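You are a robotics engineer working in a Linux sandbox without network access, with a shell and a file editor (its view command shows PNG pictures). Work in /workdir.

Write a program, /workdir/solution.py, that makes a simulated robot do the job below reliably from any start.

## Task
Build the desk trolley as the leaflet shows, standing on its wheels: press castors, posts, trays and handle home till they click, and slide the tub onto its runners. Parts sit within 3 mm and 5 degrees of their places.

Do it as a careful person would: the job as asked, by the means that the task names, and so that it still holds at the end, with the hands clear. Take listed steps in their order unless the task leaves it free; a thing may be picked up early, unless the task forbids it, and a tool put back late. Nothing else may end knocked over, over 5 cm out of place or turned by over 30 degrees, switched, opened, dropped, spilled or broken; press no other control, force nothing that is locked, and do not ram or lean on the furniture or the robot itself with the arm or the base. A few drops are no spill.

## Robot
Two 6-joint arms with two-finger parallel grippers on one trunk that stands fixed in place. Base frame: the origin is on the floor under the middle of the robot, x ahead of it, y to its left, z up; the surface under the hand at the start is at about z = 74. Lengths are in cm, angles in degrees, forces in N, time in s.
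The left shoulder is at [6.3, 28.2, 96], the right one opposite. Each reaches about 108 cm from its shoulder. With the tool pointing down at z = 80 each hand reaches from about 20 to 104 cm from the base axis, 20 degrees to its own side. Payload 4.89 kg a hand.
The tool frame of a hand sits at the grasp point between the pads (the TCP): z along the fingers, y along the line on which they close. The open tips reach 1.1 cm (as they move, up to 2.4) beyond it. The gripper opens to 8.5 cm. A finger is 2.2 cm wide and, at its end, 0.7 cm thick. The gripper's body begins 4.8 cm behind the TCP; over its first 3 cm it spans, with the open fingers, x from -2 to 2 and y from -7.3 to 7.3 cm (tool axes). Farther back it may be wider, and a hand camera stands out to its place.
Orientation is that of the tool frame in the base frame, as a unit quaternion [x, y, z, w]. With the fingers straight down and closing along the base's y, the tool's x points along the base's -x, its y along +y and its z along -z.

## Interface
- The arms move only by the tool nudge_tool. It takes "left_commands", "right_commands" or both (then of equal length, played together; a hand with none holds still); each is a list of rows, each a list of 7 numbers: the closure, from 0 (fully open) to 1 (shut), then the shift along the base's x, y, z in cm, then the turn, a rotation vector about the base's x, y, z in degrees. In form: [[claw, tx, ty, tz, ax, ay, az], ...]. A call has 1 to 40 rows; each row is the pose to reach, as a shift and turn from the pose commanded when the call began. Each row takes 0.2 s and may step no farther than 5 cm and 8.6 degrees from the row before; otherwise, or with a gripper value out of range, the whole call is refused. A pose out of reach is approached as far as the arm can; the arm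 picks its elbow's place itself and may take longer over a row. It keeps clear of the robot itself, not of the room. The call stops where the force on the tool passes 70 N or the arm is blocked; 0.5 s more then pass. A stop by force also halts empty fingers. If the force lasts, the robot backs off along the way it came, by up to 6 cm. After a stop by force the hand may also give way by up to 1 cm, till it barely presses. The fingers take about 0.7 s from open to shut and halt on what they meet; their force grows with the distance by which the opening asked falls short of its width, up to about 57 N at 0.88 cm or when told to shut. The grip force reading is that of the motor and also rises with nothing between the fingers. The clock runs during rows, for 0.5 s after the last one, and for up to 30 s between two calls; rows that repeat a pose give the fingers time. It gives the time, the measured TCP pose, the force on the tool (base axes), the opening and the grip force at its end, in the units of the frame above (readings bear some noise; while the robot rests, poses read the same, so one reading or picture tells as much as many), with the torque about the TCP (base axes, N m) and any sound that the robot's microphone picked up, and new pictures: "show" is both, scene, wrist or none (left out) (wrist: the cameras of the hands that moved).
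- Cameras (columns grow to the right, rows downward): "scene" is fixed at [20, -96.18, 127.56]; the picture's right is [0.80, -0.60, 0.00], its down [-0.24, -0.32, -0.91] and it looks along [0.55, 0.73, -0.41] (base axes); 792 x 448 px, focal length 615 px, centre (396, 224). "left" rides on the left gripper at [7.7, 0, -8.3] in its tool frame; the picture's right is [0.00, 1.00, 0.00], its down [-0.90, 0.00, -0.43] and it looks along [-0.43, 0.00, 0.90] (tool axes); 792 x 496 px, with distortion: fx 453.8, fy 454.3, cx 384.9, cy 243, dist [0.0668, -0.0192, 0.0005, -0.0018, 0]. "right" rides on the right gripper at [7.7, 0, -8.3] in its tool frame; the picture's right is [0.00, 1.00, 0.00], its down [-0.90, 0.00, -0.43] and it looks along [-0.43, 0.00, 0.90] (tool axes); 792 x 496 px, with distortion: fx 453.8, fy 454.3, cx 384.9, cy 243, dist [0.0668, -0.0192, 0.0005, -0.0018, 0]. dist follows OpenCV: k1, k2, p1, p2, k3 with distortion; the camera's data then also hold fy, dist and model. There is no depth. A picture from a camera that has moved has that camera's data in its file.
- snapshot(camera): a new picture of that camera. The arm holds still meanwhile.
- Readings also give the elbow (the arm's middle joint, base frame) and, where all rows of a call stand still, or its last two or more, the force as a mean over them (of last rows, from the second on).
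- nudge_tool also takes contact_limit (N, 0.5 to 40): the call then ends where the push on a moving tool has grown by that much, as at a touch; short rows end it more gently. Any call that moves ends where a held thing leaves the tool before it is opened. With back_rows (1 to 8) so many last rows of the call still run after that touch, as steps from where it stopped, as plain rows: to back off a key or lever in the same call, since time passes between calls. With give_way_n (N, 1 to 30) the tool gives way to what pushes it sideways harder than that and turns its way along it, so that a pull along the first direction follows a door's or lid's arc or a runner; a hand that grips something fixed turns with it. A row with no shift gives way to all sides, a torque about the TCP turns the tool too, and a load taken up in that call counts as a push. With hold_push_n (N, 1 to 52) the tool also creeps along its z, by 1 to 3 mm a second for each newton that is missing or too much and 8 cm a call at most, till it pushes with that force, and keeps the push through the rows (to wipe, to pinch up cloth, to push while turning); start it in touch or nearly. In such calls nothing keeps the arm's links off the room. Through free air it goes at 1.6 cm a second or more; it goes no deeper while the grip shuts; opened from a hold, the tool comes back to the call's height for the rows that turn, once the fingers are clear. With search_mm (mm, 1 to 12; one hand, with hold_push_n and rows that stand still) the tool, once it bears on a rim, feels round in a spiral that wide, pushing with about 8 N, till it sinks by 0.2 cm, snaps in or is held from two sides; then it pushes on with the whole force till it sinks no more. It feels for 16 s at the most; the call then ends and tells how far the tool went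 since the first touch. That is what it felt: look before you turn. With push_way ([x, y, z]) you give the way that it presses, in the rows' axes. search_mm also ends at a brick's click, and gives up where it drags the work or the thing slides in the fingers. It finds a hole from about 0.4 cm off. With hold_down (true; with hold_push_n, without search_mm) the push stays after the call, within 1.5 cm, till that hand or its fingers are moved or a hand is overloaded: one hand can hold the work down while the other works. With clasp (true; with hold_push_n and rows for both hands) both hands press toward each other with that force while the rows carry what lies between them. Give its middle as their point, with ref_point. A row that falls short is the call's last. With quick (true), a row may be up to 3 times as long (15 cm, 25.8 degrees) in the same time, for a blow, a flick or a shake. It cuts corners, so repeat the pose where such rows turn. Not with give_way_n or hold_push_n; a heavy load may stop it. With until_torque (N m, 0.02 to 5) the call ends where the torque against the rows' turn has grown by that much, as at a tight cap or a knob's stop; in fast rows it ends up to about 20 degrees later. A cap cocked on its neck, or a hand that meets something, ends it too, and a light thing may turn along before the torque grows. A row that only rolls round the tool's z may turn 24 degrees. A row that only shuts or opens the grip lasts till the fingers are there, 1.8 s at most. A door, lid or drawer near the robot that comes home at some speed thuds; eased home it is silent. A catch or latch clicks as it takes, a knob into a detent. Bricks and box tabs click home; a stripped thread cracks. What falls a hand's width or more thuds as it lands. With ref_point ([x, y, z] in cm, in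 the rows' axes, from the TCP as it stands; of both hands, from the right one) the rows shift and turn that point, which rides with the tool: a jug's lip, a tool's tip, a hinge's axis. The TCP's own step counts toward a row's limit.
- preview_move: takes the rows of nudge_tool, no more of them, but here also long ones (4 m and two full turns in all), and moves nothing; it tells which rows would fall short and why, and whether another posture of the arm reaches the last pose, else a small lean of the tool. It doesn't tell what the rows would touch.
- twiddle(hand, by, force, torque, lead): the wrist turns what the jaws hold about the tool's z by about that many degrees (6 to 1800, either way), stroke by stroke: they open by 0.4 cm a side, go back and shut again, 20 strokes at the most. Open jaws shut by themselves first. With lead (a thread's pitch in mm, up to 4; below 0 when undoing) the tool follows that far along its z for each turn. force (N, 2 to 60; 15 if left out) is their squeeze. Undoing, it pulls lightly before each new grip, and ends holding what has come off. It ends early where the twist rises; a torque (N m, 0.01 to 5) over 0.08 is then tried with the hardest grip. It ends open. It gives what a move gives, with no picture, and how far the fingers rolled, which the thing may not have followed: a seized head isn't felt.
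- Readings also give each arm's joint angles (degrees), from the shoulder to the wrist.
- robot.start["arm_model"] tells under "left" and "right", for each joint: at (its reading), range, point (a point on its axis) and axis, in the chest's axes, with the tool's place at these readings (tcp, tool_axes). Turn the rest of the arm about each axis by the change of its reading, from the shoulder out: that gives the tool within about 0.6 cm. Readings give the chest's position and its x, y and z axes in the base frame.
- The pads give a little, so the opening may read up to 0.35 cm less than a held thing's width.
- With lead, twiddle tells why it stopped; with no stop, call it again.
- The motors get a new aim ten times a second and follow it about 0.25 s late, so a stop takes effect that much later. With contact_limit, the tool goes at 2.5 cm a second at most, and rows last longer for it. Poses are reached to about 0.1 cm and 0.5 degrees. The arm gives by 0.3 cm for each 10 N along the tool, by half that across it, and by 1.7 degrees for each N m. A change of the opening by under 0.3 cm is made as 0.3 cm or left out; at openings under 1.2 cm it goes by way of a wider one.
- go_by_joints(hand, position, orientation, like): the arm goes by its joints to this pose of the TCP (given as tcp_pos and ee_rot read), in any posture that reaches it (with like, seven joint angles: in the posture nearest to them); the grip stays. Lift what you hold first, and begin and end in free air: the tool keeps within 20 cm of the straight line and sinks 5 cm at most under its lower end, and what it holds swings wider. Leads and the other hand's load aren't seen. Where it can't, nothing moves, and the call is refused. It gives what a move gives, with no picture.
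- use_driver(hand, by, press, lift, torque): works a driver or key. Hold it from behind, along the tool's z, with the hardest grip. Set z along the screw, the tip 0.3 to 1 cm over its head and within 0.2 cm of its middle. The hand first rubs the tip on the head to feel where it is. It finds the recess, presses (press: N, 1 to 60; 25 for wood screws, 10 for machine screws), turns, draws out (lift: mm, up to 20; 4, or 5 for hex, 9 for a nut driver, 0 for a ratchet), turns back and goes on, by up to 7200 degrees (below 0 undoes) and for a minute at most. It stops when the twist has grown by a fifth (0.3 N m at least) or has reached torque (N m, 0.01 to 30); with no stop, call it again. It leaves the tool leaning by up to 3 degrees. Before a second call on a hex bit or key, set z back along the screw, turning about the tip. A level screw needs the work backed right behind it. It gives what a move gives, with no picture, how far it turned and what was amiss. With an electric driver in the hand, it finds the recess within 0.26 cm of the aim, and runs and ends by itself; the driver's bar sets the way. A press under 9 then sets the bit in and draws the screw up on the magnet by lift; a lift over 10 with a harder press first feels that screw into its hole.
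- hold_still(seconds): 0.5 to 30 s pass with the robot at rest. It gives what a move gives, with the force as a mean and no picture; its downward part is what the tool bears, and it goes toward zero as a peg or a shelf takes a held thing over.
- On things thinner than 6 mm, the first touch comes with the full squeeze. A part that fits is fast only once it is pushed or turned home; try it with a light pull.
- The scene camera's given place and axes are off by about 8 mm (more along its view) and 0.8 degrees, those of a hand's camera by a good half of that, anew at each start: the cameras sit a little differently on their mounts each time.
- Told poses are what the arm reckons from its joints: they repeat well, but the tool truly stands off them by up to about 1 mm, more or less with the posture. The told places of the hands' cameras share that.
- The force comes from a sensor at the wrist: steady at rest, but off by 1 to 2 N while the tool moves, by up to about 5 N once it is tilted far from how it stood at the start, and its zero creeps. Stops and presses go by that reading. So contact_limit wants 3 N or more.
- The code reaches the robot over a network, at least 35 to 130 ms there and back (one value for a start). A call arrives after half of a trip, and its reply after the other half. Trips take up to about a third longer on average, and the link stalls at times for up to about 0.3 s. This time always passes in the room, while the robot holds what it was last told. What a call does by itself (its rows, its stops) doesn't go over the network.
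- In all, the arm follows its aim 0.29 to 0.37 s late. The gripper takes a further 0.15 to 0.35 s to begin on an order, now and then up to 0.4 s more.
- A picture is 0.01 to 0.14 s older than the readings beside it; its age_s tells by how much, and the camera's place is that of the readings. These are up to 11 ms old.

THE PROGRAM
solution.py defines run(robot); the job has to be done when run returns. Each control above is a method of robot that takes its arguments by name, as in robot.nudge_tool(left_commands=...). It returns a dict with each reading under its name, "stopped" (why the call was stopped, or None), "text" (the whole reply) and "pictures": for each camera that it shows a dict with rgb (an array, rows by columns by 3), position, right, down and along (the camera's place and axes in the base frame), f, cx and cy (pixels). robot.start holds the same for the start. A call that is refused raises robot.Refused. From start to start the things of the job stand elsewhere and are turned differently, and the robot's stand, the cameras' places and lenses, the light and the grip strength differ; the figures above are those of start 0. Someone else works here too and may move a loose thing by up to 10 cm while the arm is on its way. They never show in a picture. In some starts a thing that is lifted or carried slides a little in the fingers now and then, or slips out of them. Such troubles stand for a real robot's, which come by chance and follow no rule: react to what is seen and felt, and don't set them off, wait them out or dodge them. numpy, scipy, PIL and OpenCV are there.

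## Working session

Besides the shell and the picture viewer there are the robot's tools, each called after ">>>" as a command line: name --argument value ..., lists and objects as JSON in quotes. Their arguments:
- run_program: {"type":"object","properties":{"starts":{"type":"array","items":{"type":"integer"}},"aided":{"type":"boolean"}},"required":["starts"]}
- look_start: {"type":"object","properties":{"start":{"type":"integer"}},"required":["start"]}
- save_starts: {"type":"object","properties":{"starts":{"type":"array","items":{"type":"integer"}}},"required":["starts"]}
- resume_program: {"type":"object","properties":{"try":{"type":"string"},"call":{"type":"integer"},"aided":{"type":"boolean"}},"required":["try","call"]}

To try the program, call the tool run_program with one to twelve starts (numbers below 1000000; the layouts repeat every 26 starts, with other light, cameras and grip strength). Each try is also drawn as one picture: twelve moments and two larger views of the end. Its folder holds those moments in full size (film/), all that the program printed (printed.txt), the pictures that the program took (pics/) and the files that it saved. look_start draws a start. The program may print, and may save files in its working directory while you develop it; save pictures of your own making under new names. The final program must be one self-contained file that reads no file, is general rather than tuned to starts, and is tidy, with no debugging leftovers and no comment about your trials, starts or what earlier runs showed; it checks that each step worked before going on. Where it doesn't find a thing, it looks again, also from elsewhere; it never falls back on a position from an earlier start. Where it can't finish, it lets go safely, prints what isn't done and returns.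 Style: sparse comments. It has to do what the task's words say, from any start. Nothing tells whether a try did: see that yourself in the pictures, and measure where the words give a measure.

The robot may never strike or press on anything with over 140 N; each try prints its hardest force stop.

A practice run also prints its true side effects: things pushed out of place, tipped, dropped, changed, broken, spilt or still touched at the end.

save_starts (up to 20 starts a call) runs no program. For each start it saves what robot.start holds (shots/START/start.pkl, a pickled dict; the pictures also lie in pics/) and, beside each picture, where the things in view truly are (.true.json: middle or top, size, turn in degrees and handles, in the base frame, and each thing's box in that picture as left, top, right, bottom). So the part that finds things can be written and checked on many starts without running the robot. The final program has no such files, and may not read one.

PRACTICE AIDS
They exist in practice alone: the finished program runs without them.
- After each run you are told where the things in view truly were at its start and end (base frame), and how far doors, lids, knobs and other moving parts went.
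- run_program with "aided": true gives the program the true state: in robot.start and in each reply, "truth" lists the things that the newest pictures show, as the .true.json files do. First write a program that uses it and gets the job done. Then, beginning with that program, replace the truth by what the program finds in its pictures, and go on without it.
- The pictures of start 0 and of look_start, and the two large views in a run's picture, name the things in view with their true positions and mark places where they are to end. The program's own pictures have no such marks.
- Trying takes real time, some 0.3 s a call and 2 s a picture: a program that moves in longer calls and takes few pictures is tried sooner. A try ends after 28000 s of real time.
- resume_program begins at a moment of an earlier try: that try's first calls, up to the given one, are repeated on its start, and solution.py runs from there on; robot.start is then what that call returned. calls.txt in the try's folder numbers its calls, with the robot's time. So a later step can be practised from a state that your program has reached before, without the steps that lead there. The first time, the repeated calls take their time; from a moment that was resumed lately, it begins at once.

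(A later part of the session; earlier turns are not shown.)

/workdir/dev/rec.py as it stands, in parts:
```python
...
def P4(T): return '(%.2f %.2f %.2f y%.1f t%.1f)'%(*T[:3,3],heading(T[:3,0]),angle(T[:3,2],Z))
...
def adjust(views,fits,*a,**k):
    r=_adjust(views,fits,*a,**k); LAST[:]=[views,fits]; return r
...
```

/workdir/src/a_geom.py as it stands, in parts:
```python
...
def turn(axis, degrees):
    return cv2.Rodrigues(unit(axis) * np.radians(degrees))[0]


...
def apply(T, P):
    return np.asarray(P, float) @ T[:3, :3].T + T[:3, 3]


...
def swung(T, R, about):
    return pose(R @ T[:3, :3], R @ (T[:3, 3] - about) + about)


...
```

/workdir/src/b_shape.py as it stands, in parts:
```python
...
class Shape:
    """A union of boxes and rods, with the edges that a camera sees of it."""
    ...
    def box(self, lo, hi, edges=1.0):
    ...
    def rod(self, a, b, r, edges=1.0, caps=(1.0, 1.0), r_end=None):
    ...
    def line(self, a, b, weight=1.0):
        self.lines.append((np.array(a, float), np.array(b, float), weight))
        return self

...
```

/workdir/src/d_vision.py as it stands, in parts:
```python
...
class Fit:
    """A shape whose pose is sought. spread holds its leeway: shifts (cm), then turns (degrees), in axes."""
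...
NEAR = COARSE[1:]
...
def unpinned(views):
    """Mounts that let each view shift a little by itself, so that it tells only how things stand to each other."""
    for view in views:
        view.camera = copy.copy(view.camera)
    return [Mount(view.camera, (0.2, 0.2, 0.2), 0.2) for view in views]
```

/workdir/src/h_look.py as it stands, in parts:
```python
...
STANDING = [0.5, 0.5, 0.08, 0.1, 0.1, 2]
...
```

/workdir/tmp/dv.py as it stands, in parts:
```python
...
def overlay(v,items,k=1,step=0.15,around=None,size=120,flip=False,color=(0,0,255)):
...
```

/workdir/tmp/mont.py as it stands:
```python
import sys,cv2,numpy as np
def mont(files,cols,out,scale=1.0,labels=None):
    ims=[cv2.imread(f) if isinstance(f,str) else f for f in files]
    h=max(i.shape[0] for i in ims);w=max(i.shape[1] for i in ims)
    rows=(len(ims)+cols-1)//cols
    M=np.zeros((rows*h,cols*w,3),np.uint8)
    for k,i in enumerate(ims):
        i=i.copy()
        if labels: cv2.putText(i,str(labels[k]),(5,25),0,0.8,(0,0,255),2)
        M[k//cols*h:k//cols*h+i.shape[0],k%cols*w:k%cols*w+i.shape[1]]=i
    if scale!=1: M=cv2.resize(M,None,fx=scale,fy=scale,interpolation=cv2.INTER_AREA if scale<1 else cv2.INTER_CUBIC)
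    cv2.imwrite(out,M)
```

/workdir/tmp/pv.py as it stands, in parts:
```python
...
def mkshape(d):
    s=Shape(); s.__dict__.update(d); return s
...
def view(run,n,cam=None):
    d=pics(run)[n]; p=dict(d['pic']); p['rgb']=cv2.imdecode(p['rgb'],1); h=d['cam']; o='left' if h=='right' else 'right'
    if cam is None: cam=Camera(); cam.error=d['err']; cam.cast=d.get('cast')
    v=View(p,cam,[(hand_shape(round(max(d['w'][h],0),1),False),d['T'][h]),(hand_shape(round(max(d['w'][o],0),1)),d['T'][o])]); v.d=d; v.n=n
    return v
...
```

View /workdir/tmp/a.png

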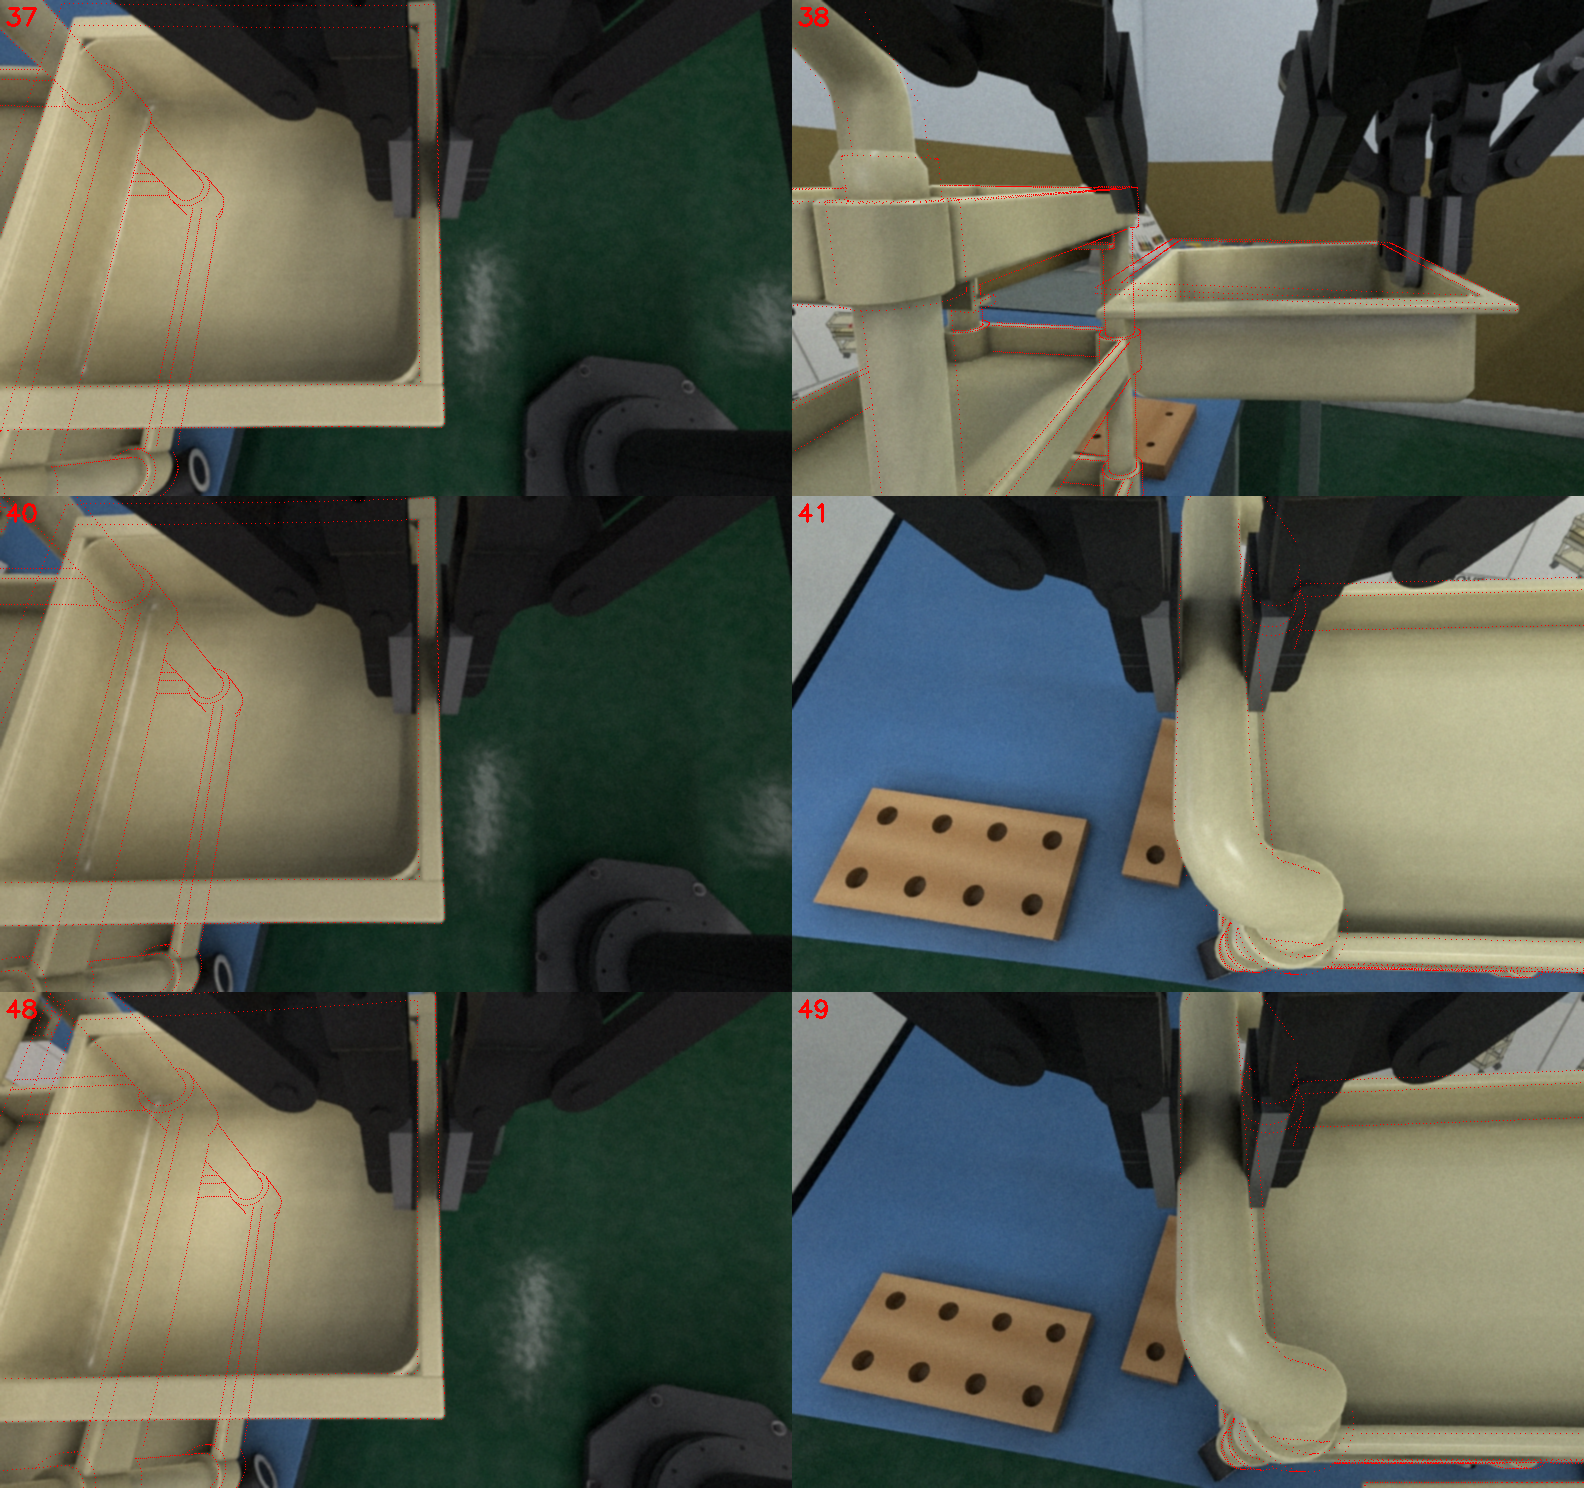

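```bash
cd /workdir && cat tmp/dv.py tmp/m7.py; python3 tmp/pv.py 041 36 38 -c 1 -k 2
```

```text
import sys,pickle,glob,json,os
sys.path.insert(0,'/workdir/tmp')
from mont import mont
def load_src(names,g):
    for n in names:
        f=glob.glob(f'/workdir/src/{n}_*.py')[0]
        exec(compile(open(f).read(),f,'exec'),g)
import numpy as np, cv2
np.set_printoptions(precision=3,suppress=True,linewidth=160)
def overlay(v,items,k=1,step=0.15,around=None,size=120,flip=False,color=(0,0,255)):
    im=cv2.resize(np.clip(v.image[...,::-1]*1.15,0,255).astype(np.uint8),None,fx=k,fy=k,interpolation=cv2.INTER_CUBIC)
    for sh,T in items:
        Ti=np.linalg.inv(T)
        P,_,_=sh.edges(Ti[:3,:3]@v.eye+Ti[:3,3],step)
        for u in v.project(P@T[:3,:3].T+T[:3,3]):
            x,y=int(round((u[0]+.5)*k-.5)),int(round((u[1]+.5)*k-.5))
            if 0<=x<im.shape[1] and 0<=y<im.shape[0]: im[y:y+1+(k>2),x:x+1+(k>2)]=color
    if around is not None:
        c=v.project(np.array([around],float))[0]*k
        im=cv2.getRectSubPix(im,(int(size*k),int(size*k)),(round(c[0])-.5,round(c[1])-.5))
    return im[::-1,::-1].copy() if flip else im
PAL=np.array([(0,128,0),(255,120,0),(150,255,255),(0,80,200),(0,0,0),(200,200,200)],np.uint8)
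def fit_dims(G,make,p0,views,Ts,its=6,reach=2,fixed=(),others=()):
    """fit shape parameters by finite differences of edge positions"""
    p=dict(p0); keys=[k for k in p if k not in fixed]
    for it in range(its):
        JJ=[];rr=[];ww=[]
        sh=make(**p)
        alt=[make(**{**p,k:p[k]+0.01}) for k in keys]
        from scipy.spatial import cKDTree
        for v in views:
          for T in Ts:
            P,n,t,w,s=G['match_edges'](v,sh,T,reach,None,others)
            if len(P)==0: continue
            uv=v.project(G['apply'](T,P)); miss=t-(uv*n).sum(1)
            eye=G['apply'](G['inv'](T),v.eye); J=[]
            for a in alt:
                P2,al,_=a.edges(eye,0.03)
                d,i=cKDTree(P2).query(P)
                Q=P2[i]+al[i]*((P-P2[i])*al[i]).sum(1)[:,None]
                j=((v.project(G['apply'](T,Q))-uv)*n).sum(1)/0.01
                J.append(np.where(d<0.04,j,0))
            JJ.append(np.array(J).T); rr.append(miss); ww.append(w*s/(1+(miss/(reach/2.5))**2)**2)
        J,r,w=np.vstack(JJ),np.concatenate(rr),np.concatenate(ww)
        x=np.linalg.solve(J.T@(J*w[:,None])+np.eye(len(keys))*300,J.T@(w*r))
        for k,d in zip(keys,x): p[k]+=d
    return p
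from pv import *
from scipy.spatial import cKDTree
def tray(kind='shelf',cx=9.2,cy=5.7,R=1.42,rim=2.6,wo=1.15,wi=0.5,wt=2.58,wb=0.0,rho=0.13,hole=0.8,floor=0.55,rt=1.41,rb=1.41,soft=0.0,**k):
    s=Shape(); wx,wy=cx+wo,cy+wo; ix,iy=cx+wi,cy+wi
    s.box((-wx+rho,-wy+rho,wb),(wx-rho,wy-rho,floor),0)
    for k in (-1,1):
        for P,o,i,h in ((lambda u,v,z:np.array((k*u,v,z)),wx,ix,cy-1.1),(lambda u,v,z:np.array((v,k*u,z)),wy,iy,cx-1.1)):
            s.box(P(o,-h,wb+rho),P(i,h,wt-rho),0); s.box(P(o-rho,-h,wb),P(i+rho,h,wt),0); h-=0.45
            for u,z in ((o-rho,wb+rho),(o-rho,wt-rho),(i+rho,wt-rho)): s.tubes.append((P(u,-h,z),P(u,h,z),rho,rho,1))
            if soft:
                for u,z in ((o-.3*rho,wb+.3*rho),(o-.3*rho,wt-.3*rho),(i+.3*rho,wt-.3*rho),(i,floor)): s.line(P(u,-h,z),P(u,h,z),soft)
    for c in np.sign(CORNERS)*(cx,cy,0):
        s.rod(c,c+rim*Z,R,caps=(0,0)); s.rods[-1]=(c,c+rim*Z,R-0.04); s.ring(c,Z,rb).ring(c+rim*Z,Z,rt).ring(c+rim*Z,Z,hole,3)
    return s
def posts(cx=9.2,cy=5.7,L=8.55,r=1.0,rp=0.98,ri=0.8,**k):
    s=tray('base',cx=cx,cy=cy,**k); rim=k.get('rim',2.6)
    for c in np.sign(CORNERS)*(cx,cy,0):
        s.rod(c+rim*Z,c+(rim+L)*Z,r,caps=(0,0)); s.rods[-1]=(c+rim*Z,c+(rim+L)*Z,r-0.04); s.ring(c+(rim+L)*Z,Z,rp).ring(c+(rim+L)*Z,Z,ri,2)
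    return s
def bundle(p0,items,its=5,reach=2.5,fixed=('cx',)):
    """items: [make, view, T, others]"""
    p=dict(p0); keys=[k for k in p if k not in fixed]
    for it in range(its):
        H=np.eye(len(keys))*200; g=np.zeros(len(keys)); back=[]; res=[]
        sh={m:(m(**p),[m(**{**p,k:p[k]+0.01}) for k in keys]) for m in {i[0] for i in items}}
        for item in items:
            m,v,T,others=item
            P,n,t,w,s=match_edges(v,sh[m][0],T,reach,None,others); W=apply(T,P)
            uv=v.project(W); miss=t-(uv*n).sum(1); eye=apply(inv(T),v.eye); J=[]
            for a in sh[m][1]:
                P2,al,_=a.edges(eye,0.05); d,i=cKDTree(P2).query(P); Q=P2[i]+al[i]*((P-P2[i])*al[i]).sum(1)[:,None]
                J.append(np.where(d<0.05,((v.project(apply(T,Q))-uv)*n).sum(1)/0.01,0))
            J=np.array(J).T
            K=np.array([((v.project(W+d)-uv)*n).sum(1)/1e-3 for d in [1e-3*e for e in np.eye(3)]+[np.cross(1e-3*e,W-T[:3,3]) for e in np.eye(3)]]).T
            w=w*s/(1+(miss/(reach/2.5))**2)**2; res.append(np.sqrt((w*miss**2).sum()/w.sum()))
            A=np.linalg.inv(K.T@(K*w[:,None])+np.diag([10]*3+[3000]*3)); B=K.T@(J*w[:,None]); b=K.T@(w*miss)
            H+=J.T@(J*w[:,None])-B.T@A@B; g+=J.T@(w*miss)-B.T@A@b; back.append((A,B,b))
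        x=np.linalg.solve(H,g)
        for k,d in zip(keys,x): p[k]+=d
        for item,(A,B,b) in zip(items,back):
            y=A@(b-B@x); item[2]=shifted(swung(item[2],cv2.Rodrigues(y[3:])[0],item[2][:3,3]),y[:3])
        print('rms %.3f'%np.mean(res),' '.join(f'{k}={v:.3f}' for k,v in p.items()),flush=True)
    return p
if __name__=='__main__':
    items=[]
    for n in list(range(1,16)):
        v=view('038',n); (s1,T1,_),(s2,T2,_)=v.d['fits'][-2:]
        f=[Fit(tray(),T1,[.3,.3,.3,2,2,2]),Fit(posts(),T2,[.3,.3,.3,2,2,2])]; adjust([v],f,FINE)
        items+=[[tray,v,f[0].T,[(f[1].shape,f[1].T)]],[posts,v,f[1].T,[(f[0].shape,f[0].T)]]]
    p=bundle(dict(cx=9.2,cy=5.7,R=1.42,rim=2.6,wo=1.15,wi=0.5,wt=2.58,wb=0.0,rho=0.13,hole=0.8,rt=1.41,rb=1.41,L=8.55,r=1.0,rp=0.98,ri=0.8),items,6)
    pickle.dump((p,[i[2] for i in items]),open('m7.pkl','wb'))
    for k in range(5): print(P4(inv(items[2*k+1][2])@items[2*k][2]),P4(items[2*k][2]),P4(items[2*k+1][2]))
```

View /workdir/tmp/a.png

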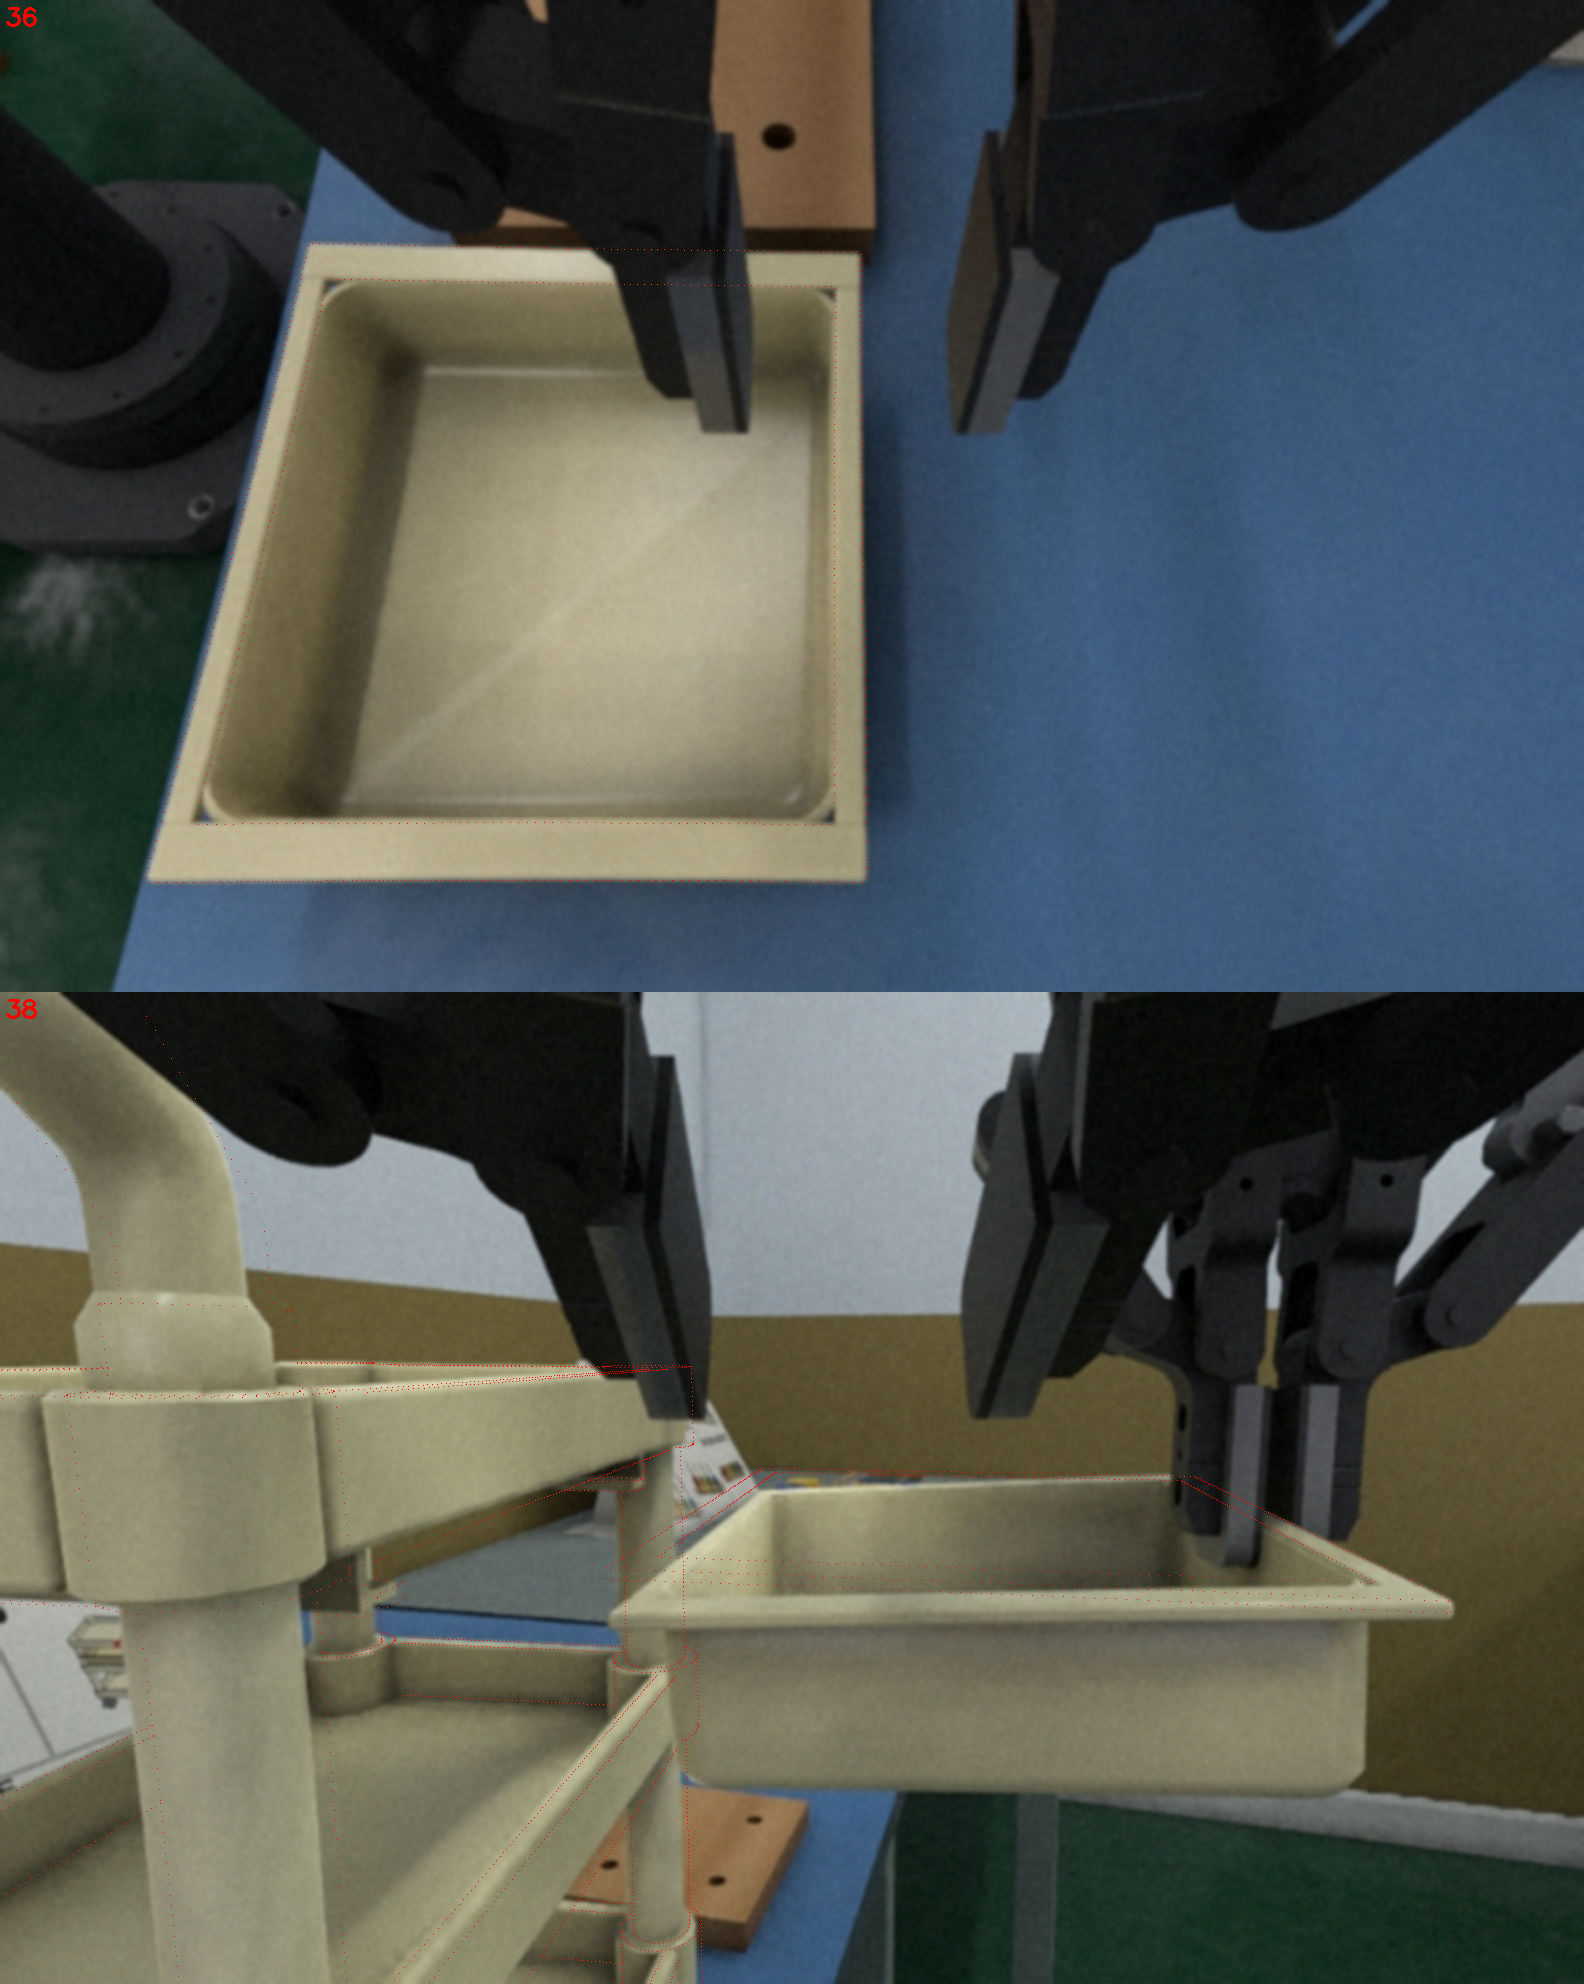

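```bash
cd /workdir/tmp && cat > m8.py <<'EOF'
from m7 import *
def tub(fx=6.61,fy=6.2,top=3.6,th=0.17,ix=5.68,iy=5.63,bx=5.85,by=5.8,rc=1.0,rb=0.3,bot=0.0,**k):
    s=Shape().box((rb-bx,rc-by,bot+.03),(bx-rb,by-rc,bot+0.3),0).box((rc-bx,rb-by,bot+.03),(bx-rc,by-rb,bot+0.3),0)
    for k in (-1,1):
        s.box((k*fx,-fy,top-th),(k*ix,fy,top),0).box((-fx,k*fy,top-th),(fx,k*iy,top),0)
        s.box((k*(bx-.02),rc-by,bot+rb),(k*ix,by-rc,top-th),0).box((rc-bx,k*(by-.02),bot+rb),(bx-rc,k*iy,top-th),0)
        for x,y,z in ((fx,fy,top),(fx,fy,top-th),(ix,iy,top)):
            s.line((k*x,-y,z),(k*x,y,z)).line((-x,k*y,z),(x,k*y,z))
        s.tubes.append((np.array((k*(bx-rb),rc-by,bot+rb)),np.array((k*(bx-rb),by-rc,bot+rb)),rb,rb,1))
        s.tubes.append((np.array((rc-bx,k*(by-rb),bot+rb)),np.array((bx-rc,k*(by-rb),bot+rb)),rb,rb,1))
        for j in (-1,1):
            c=np.array((k*(bx-rc),j*(by-rc),bot+rb)); s.rod(c,c+(top-th-rb-bot-0.4)*Z,rc,caps=(0,0)); s.rods[-1]=s.rods[-1][:2]+(rc-.03,)
    return s
if __name__=='__main__':
    v=[view('041',n) for n in (37,38)]
    (s1,T1,_),(s2,T2,_)=v[0].d['fits'][-2:]
    T=swung(T1,turn(T1[:3,0],3),apply(T1,(0,5.87,3.6)))
    print(P4(T),apply(T,(0,5.87,3.6)),apply(T,(0,-5.87,3.6)))
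    f=[Fit(tub(),T,[.3,.3,.3,3,3,2],pivot=(0,5.87,3.6)),Fit(mkshape(s2),T2,STANDING)]
    adjust(v,f,NEAR,unpinned(v[1:])); print([ (P4(k.T),k.score) for k in f])
    mont([overlay(k,[(f[0].shape,f[0].T)],2,0.1,flip=True) for k in v],1,'/workdir/tmp/a.png',1)
EOF
python3 m8.py
```

```text
(52.56 -8.44 95.08 y-83.3 t3.0) [58.199 -7.801 98.974] [46.555 -9.167 98.367]
[('(52.37 -8.53 95.18 y-83.3 t0.8)', np.float64(0.4298983050025769)), ('(68.63 -6.72 79.06 y96.8 t0.0)', np.float64(0.6435196496650253))]
```

```bash
cd /workdir/tmp && sed -i 's/T=swung(T1,turn(T1\[:3,0\],3),apply(T1,(0,5.87,3.6)))/T=swung(T1,turn(T1[:3,0],-3),apply(T1,(0,-5.87,3.6)))/; s/pivot=(0,5.87,3.6)/pivot=(0,-5.87,3.6)/' m8.py && python3 m8.py
```

```text
(52.17 -8.49 95.08 y-83.3 t3.1) [58.182 -7.799 98.359] [46.54  -9.172 98.981]
[('(52.17 -8.56 95.07 y-83.2 t3.3)', np.float64(0.5678503318624755)), ('(68.68 -6.28 79.10 y96.9 t0.0)', np.float64(0.616514769526019))]
```

View /workdir/tmp/a.png

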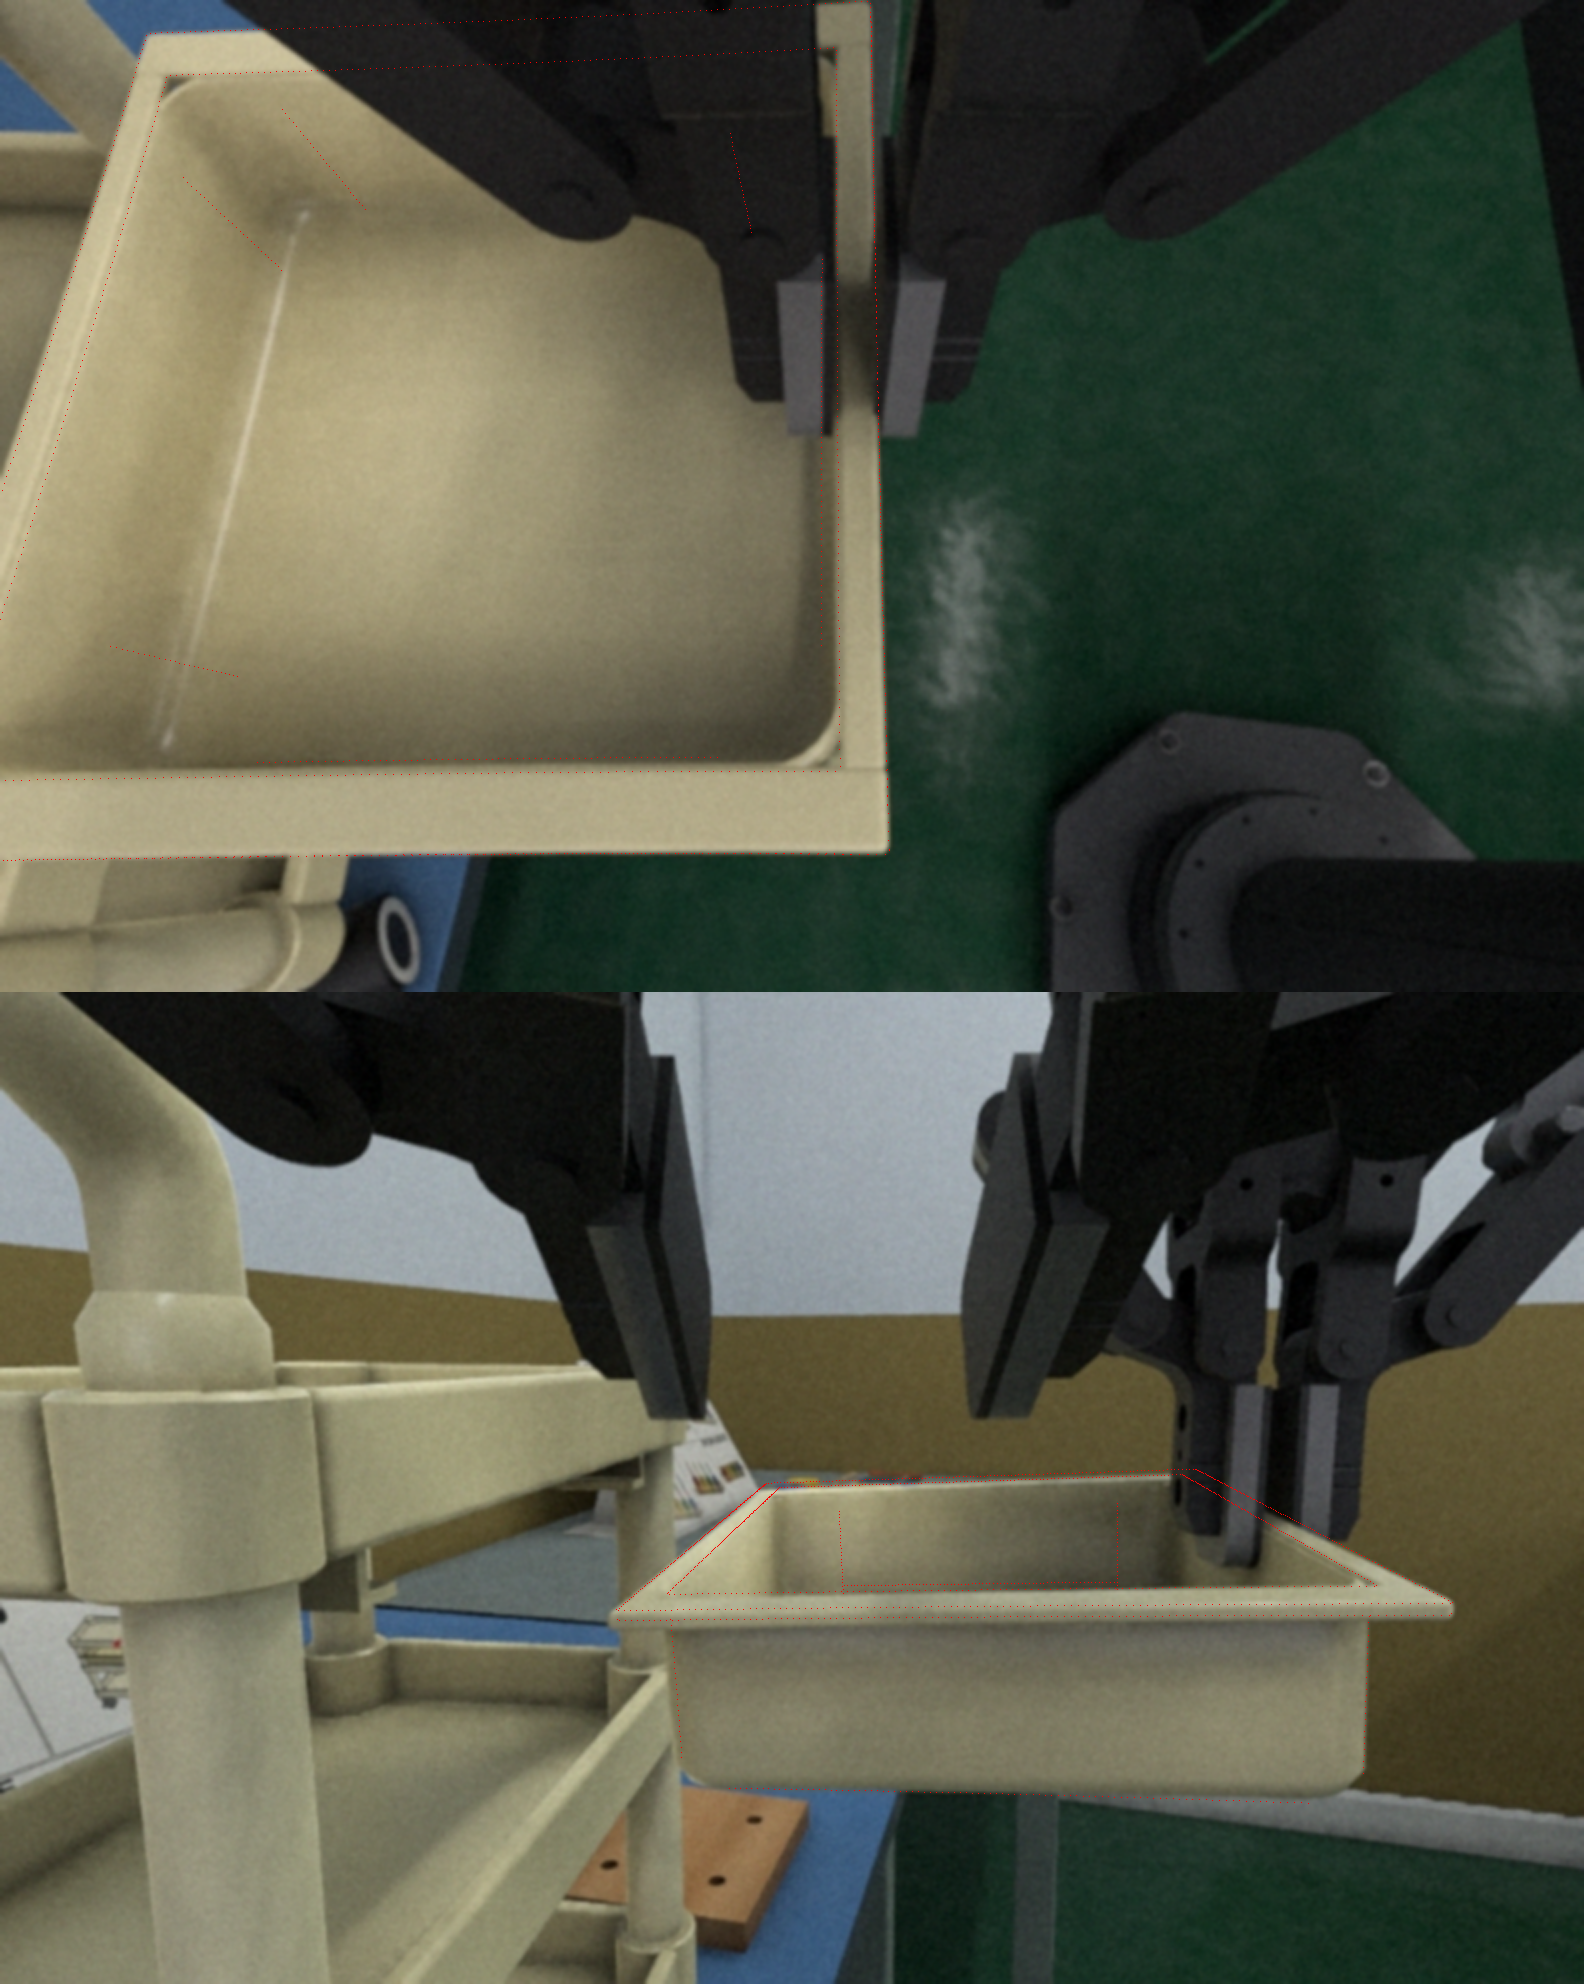

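```bash
cd /workdir && for r in 037 041; do echo == $r; grep -E "mount_|set_down|base\(|poke|steady" runs/${r}_start0/log.txt | sed -E 's/^\[([0-9]+) p[0-9]+ [0-9]+s\] */\1 /' | grep -oE "^[0-9]+ [a-z_]+|base\([^)]*\)|set_down.*" | tr '\n' ' ' | sed -E 's/ ([0-9]+ (mount|set_down|poke|steady))/\n\1/g' | cut -c1-200; echo; done
```

```text
== 037
285 mount_post 302 measure base(70.87 -11.44 79.13 y-89.7 t0.1)
313 mount_post 329 measure base(70.89 -11.49 79.07 y-89.2 t0.1)
341 mount_post 357 measure base(71.05 -11.46 79.08 y-89.0 t0.1)
367 mount_post 385 measure base(71.25 -11.45 79.01 y-89.3 t0.0)
395 set_down 431 take_stock base(68.53 -7.43 79.09 y-85.3 t0.1)
431 mount_post 461 take_stock base(68.53 -7.43 79.09 y-85.3 t0.1)
461 mount_post 478 measure base(68.48 -7.45 79.03 y-85.2 t0.1)
489 mount_tray 509 measure base(68.56 -7.22 79.11 y-84.9 t0.0) 519 measure base(68.55 -7.11 79.10 y-85.1 t0.1) 530 measure base(68.48 -7.16 79.11 y-85.0 t0.1)
535 set_down 571 take_stock base(68.50 -7.24 79.11 y-84.4 t0.1)
571 mount_tray 589 measure base(68.43 -7.19 79.12 y-84.8 t0.0) 600 measure base(68.47 -7.24 79.13 y-84.7 t0.0) 611 measure base(68.46 -7.32 79.12 y-84.7 t0.0)
616 set_down 652 take_stock base(68.54 -7.39 79.14 y-84.3 t0.1)
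652 mount_tray 670 measure base(68.39 -7.39 79.11 y-84.8 t0.1) 680 measure base(68.31 -7.35 79.10 y-84.6 t0.1) 691 measure base(68.27 -7.38 79.09 y-84.3 t0.1) 730 take_stock base(68.31 -7.57 79.11 y-8
730 mount_tray 745 measure base(68.19 -7.66 79.11 y-82.8 t0.1) 756 measure base(68.19 -7.50 79.12 y-83.8 t0.0)
767 poke
785 mount_post 

== 041
489 mount_tray 511 measure base(68.78 -7.18 79.12 y-84.4 t0.1)
524 poke
541 mount_post 561 measure base(68.58 -7.22 79.12 y-84.1 t0.0)
571 mount_post 588 measure base(68.64 -7.13 79.09 y-84.4 t0.1)
599 mount_post 616 measure base(68.40 -7.10 79.10 y-83.3 t0.1) 623 measure base(68.41 -7.08 79.10 y-83.3 t0.1)
634 mount_post 652 measure base(68.69 -6.84 79.15 y-83.1 t0.0)
663 mount_tray 685 measure base(68.67 -6.95 79.10 y-82.5 t0.1)
698 poke
713 mount_handle 734 measure base(68.92 -7.07 79.22 y96.7 t0.1)
747 steady 753 approach base(68.77 -6.75 79.07 y96.2 t0.0) 792 measure base(68.52 -6.64 79.08 y96.7 t0.0)
795 steady 804 approach base(68.72 -7.10 79.15 y96.8 t0.1) 810 measure base(68.90 -7.23 79.11 y97.0 t0.0) 819 measure base(69.25 -7.18 79.09 y99.2 t0.0) 825 measure base(69.36 -7.09 79.10 y99.2 t0.0) 
856 set_down 897 take_stock base(70.29 -6.58 79.11 y101.9 t0.1) 939 take_stock base(70.29 -6.56 79.12 y101.8 t0.1) 980 take_stock base(70.30 -6.59 79.11 y101.7 t0.1) 
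```

```bash
cd /workdir && cat tmp/dry.py tmp/d1.py
```

```text
"""Planning-only robot: moves as told, sees everything as believed."""
from pv import *
import pv, time
G=pv.__dict__
class Fake:
    Refused=KeyError
    def __init__(s,b): s.b=b; s.calls=0; s.rows=0; s.st={a.name:[a.T.copy(),a.width] for a in b.arms}
    def reply(s):
        r=dict(text='heard: snap',stopped=None); s.calls+=1
        for h,(T,w) in s.st.items():
            r[h+'_ee_rot']=Rotation.from_matrix(T[:3,:3]).as_quat(); r[h+'_tcp_pos']=T[:3,3]; r[h+'_ft_force']=[0,0,0]; r[h+'_grip_width']=w
        return r
    def hold_still(s,**k): return s.reply()
    def nudge_tool(s,**k):
        for a in s.b.arms:
            if a.name+'_commands' in k:
                rows=np.array(k[a.name+'_commands']); row=rows[-1]; T=s.st[a.name][0]; s.rows+=len(rows)
                assert np.linalg.norm(np.diff(np.vstack([np.zeros(7),rows]),axis=0)[:,1:4],axis=1).max()<5
                s.st[a.name]=[pose(Rotation.from_rotvec(np.radians(row[4:])).as_matrix()@T[:3,:3],T[:3,3]+row[1:4]),a.grasp.width if a.grasp and row[0]==1 else 8.5*(1-row[0])]
        return s.reply()
class V:
    def __init__(s,arm): s.eye=(arm.T@LENS)[:3,3]; s.camera=arm.camera
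def fake_adjust(views,fits,*a,**k):
    for f in fits: f.score=1
    return fits[0]
G['confirm']=lambda *a,**k: True
G['adjust']=fake_adjust
G['fit_loose']=lambda views,thing,*a: fake_adjust(views,[thing.fit(LOOSE)])
Mover.look=lambda s,arm: V(arm)
def dry(b): b.robot=Fake(b); return b
from dry import *
b=dry(builder('034',285))
def step(f,*a):
    t=time.process_time(); c=b.robot.calls
    f(*a); print(f.__name__,b.robot.calls-c,'calls %.1fs'%(time.process_time()-t),P4(b.trolley.T))
for tier,tray in enumerate(("shelf","top")):
    for c in b.far_first(): step(b.mount_post,c,tier)
    step(b.mount_tray,tray,tier+1)
b.parts('handle')[0].T=flat(74.57,8.33,75.8,-100)
step(b.mount_handle); step(b.hang_tub); step(b.push_tub); step(b.withdraw)
for way in (Y,-Y): print([T[:3,0].round(2) for T in nudges(way)][:2])
```

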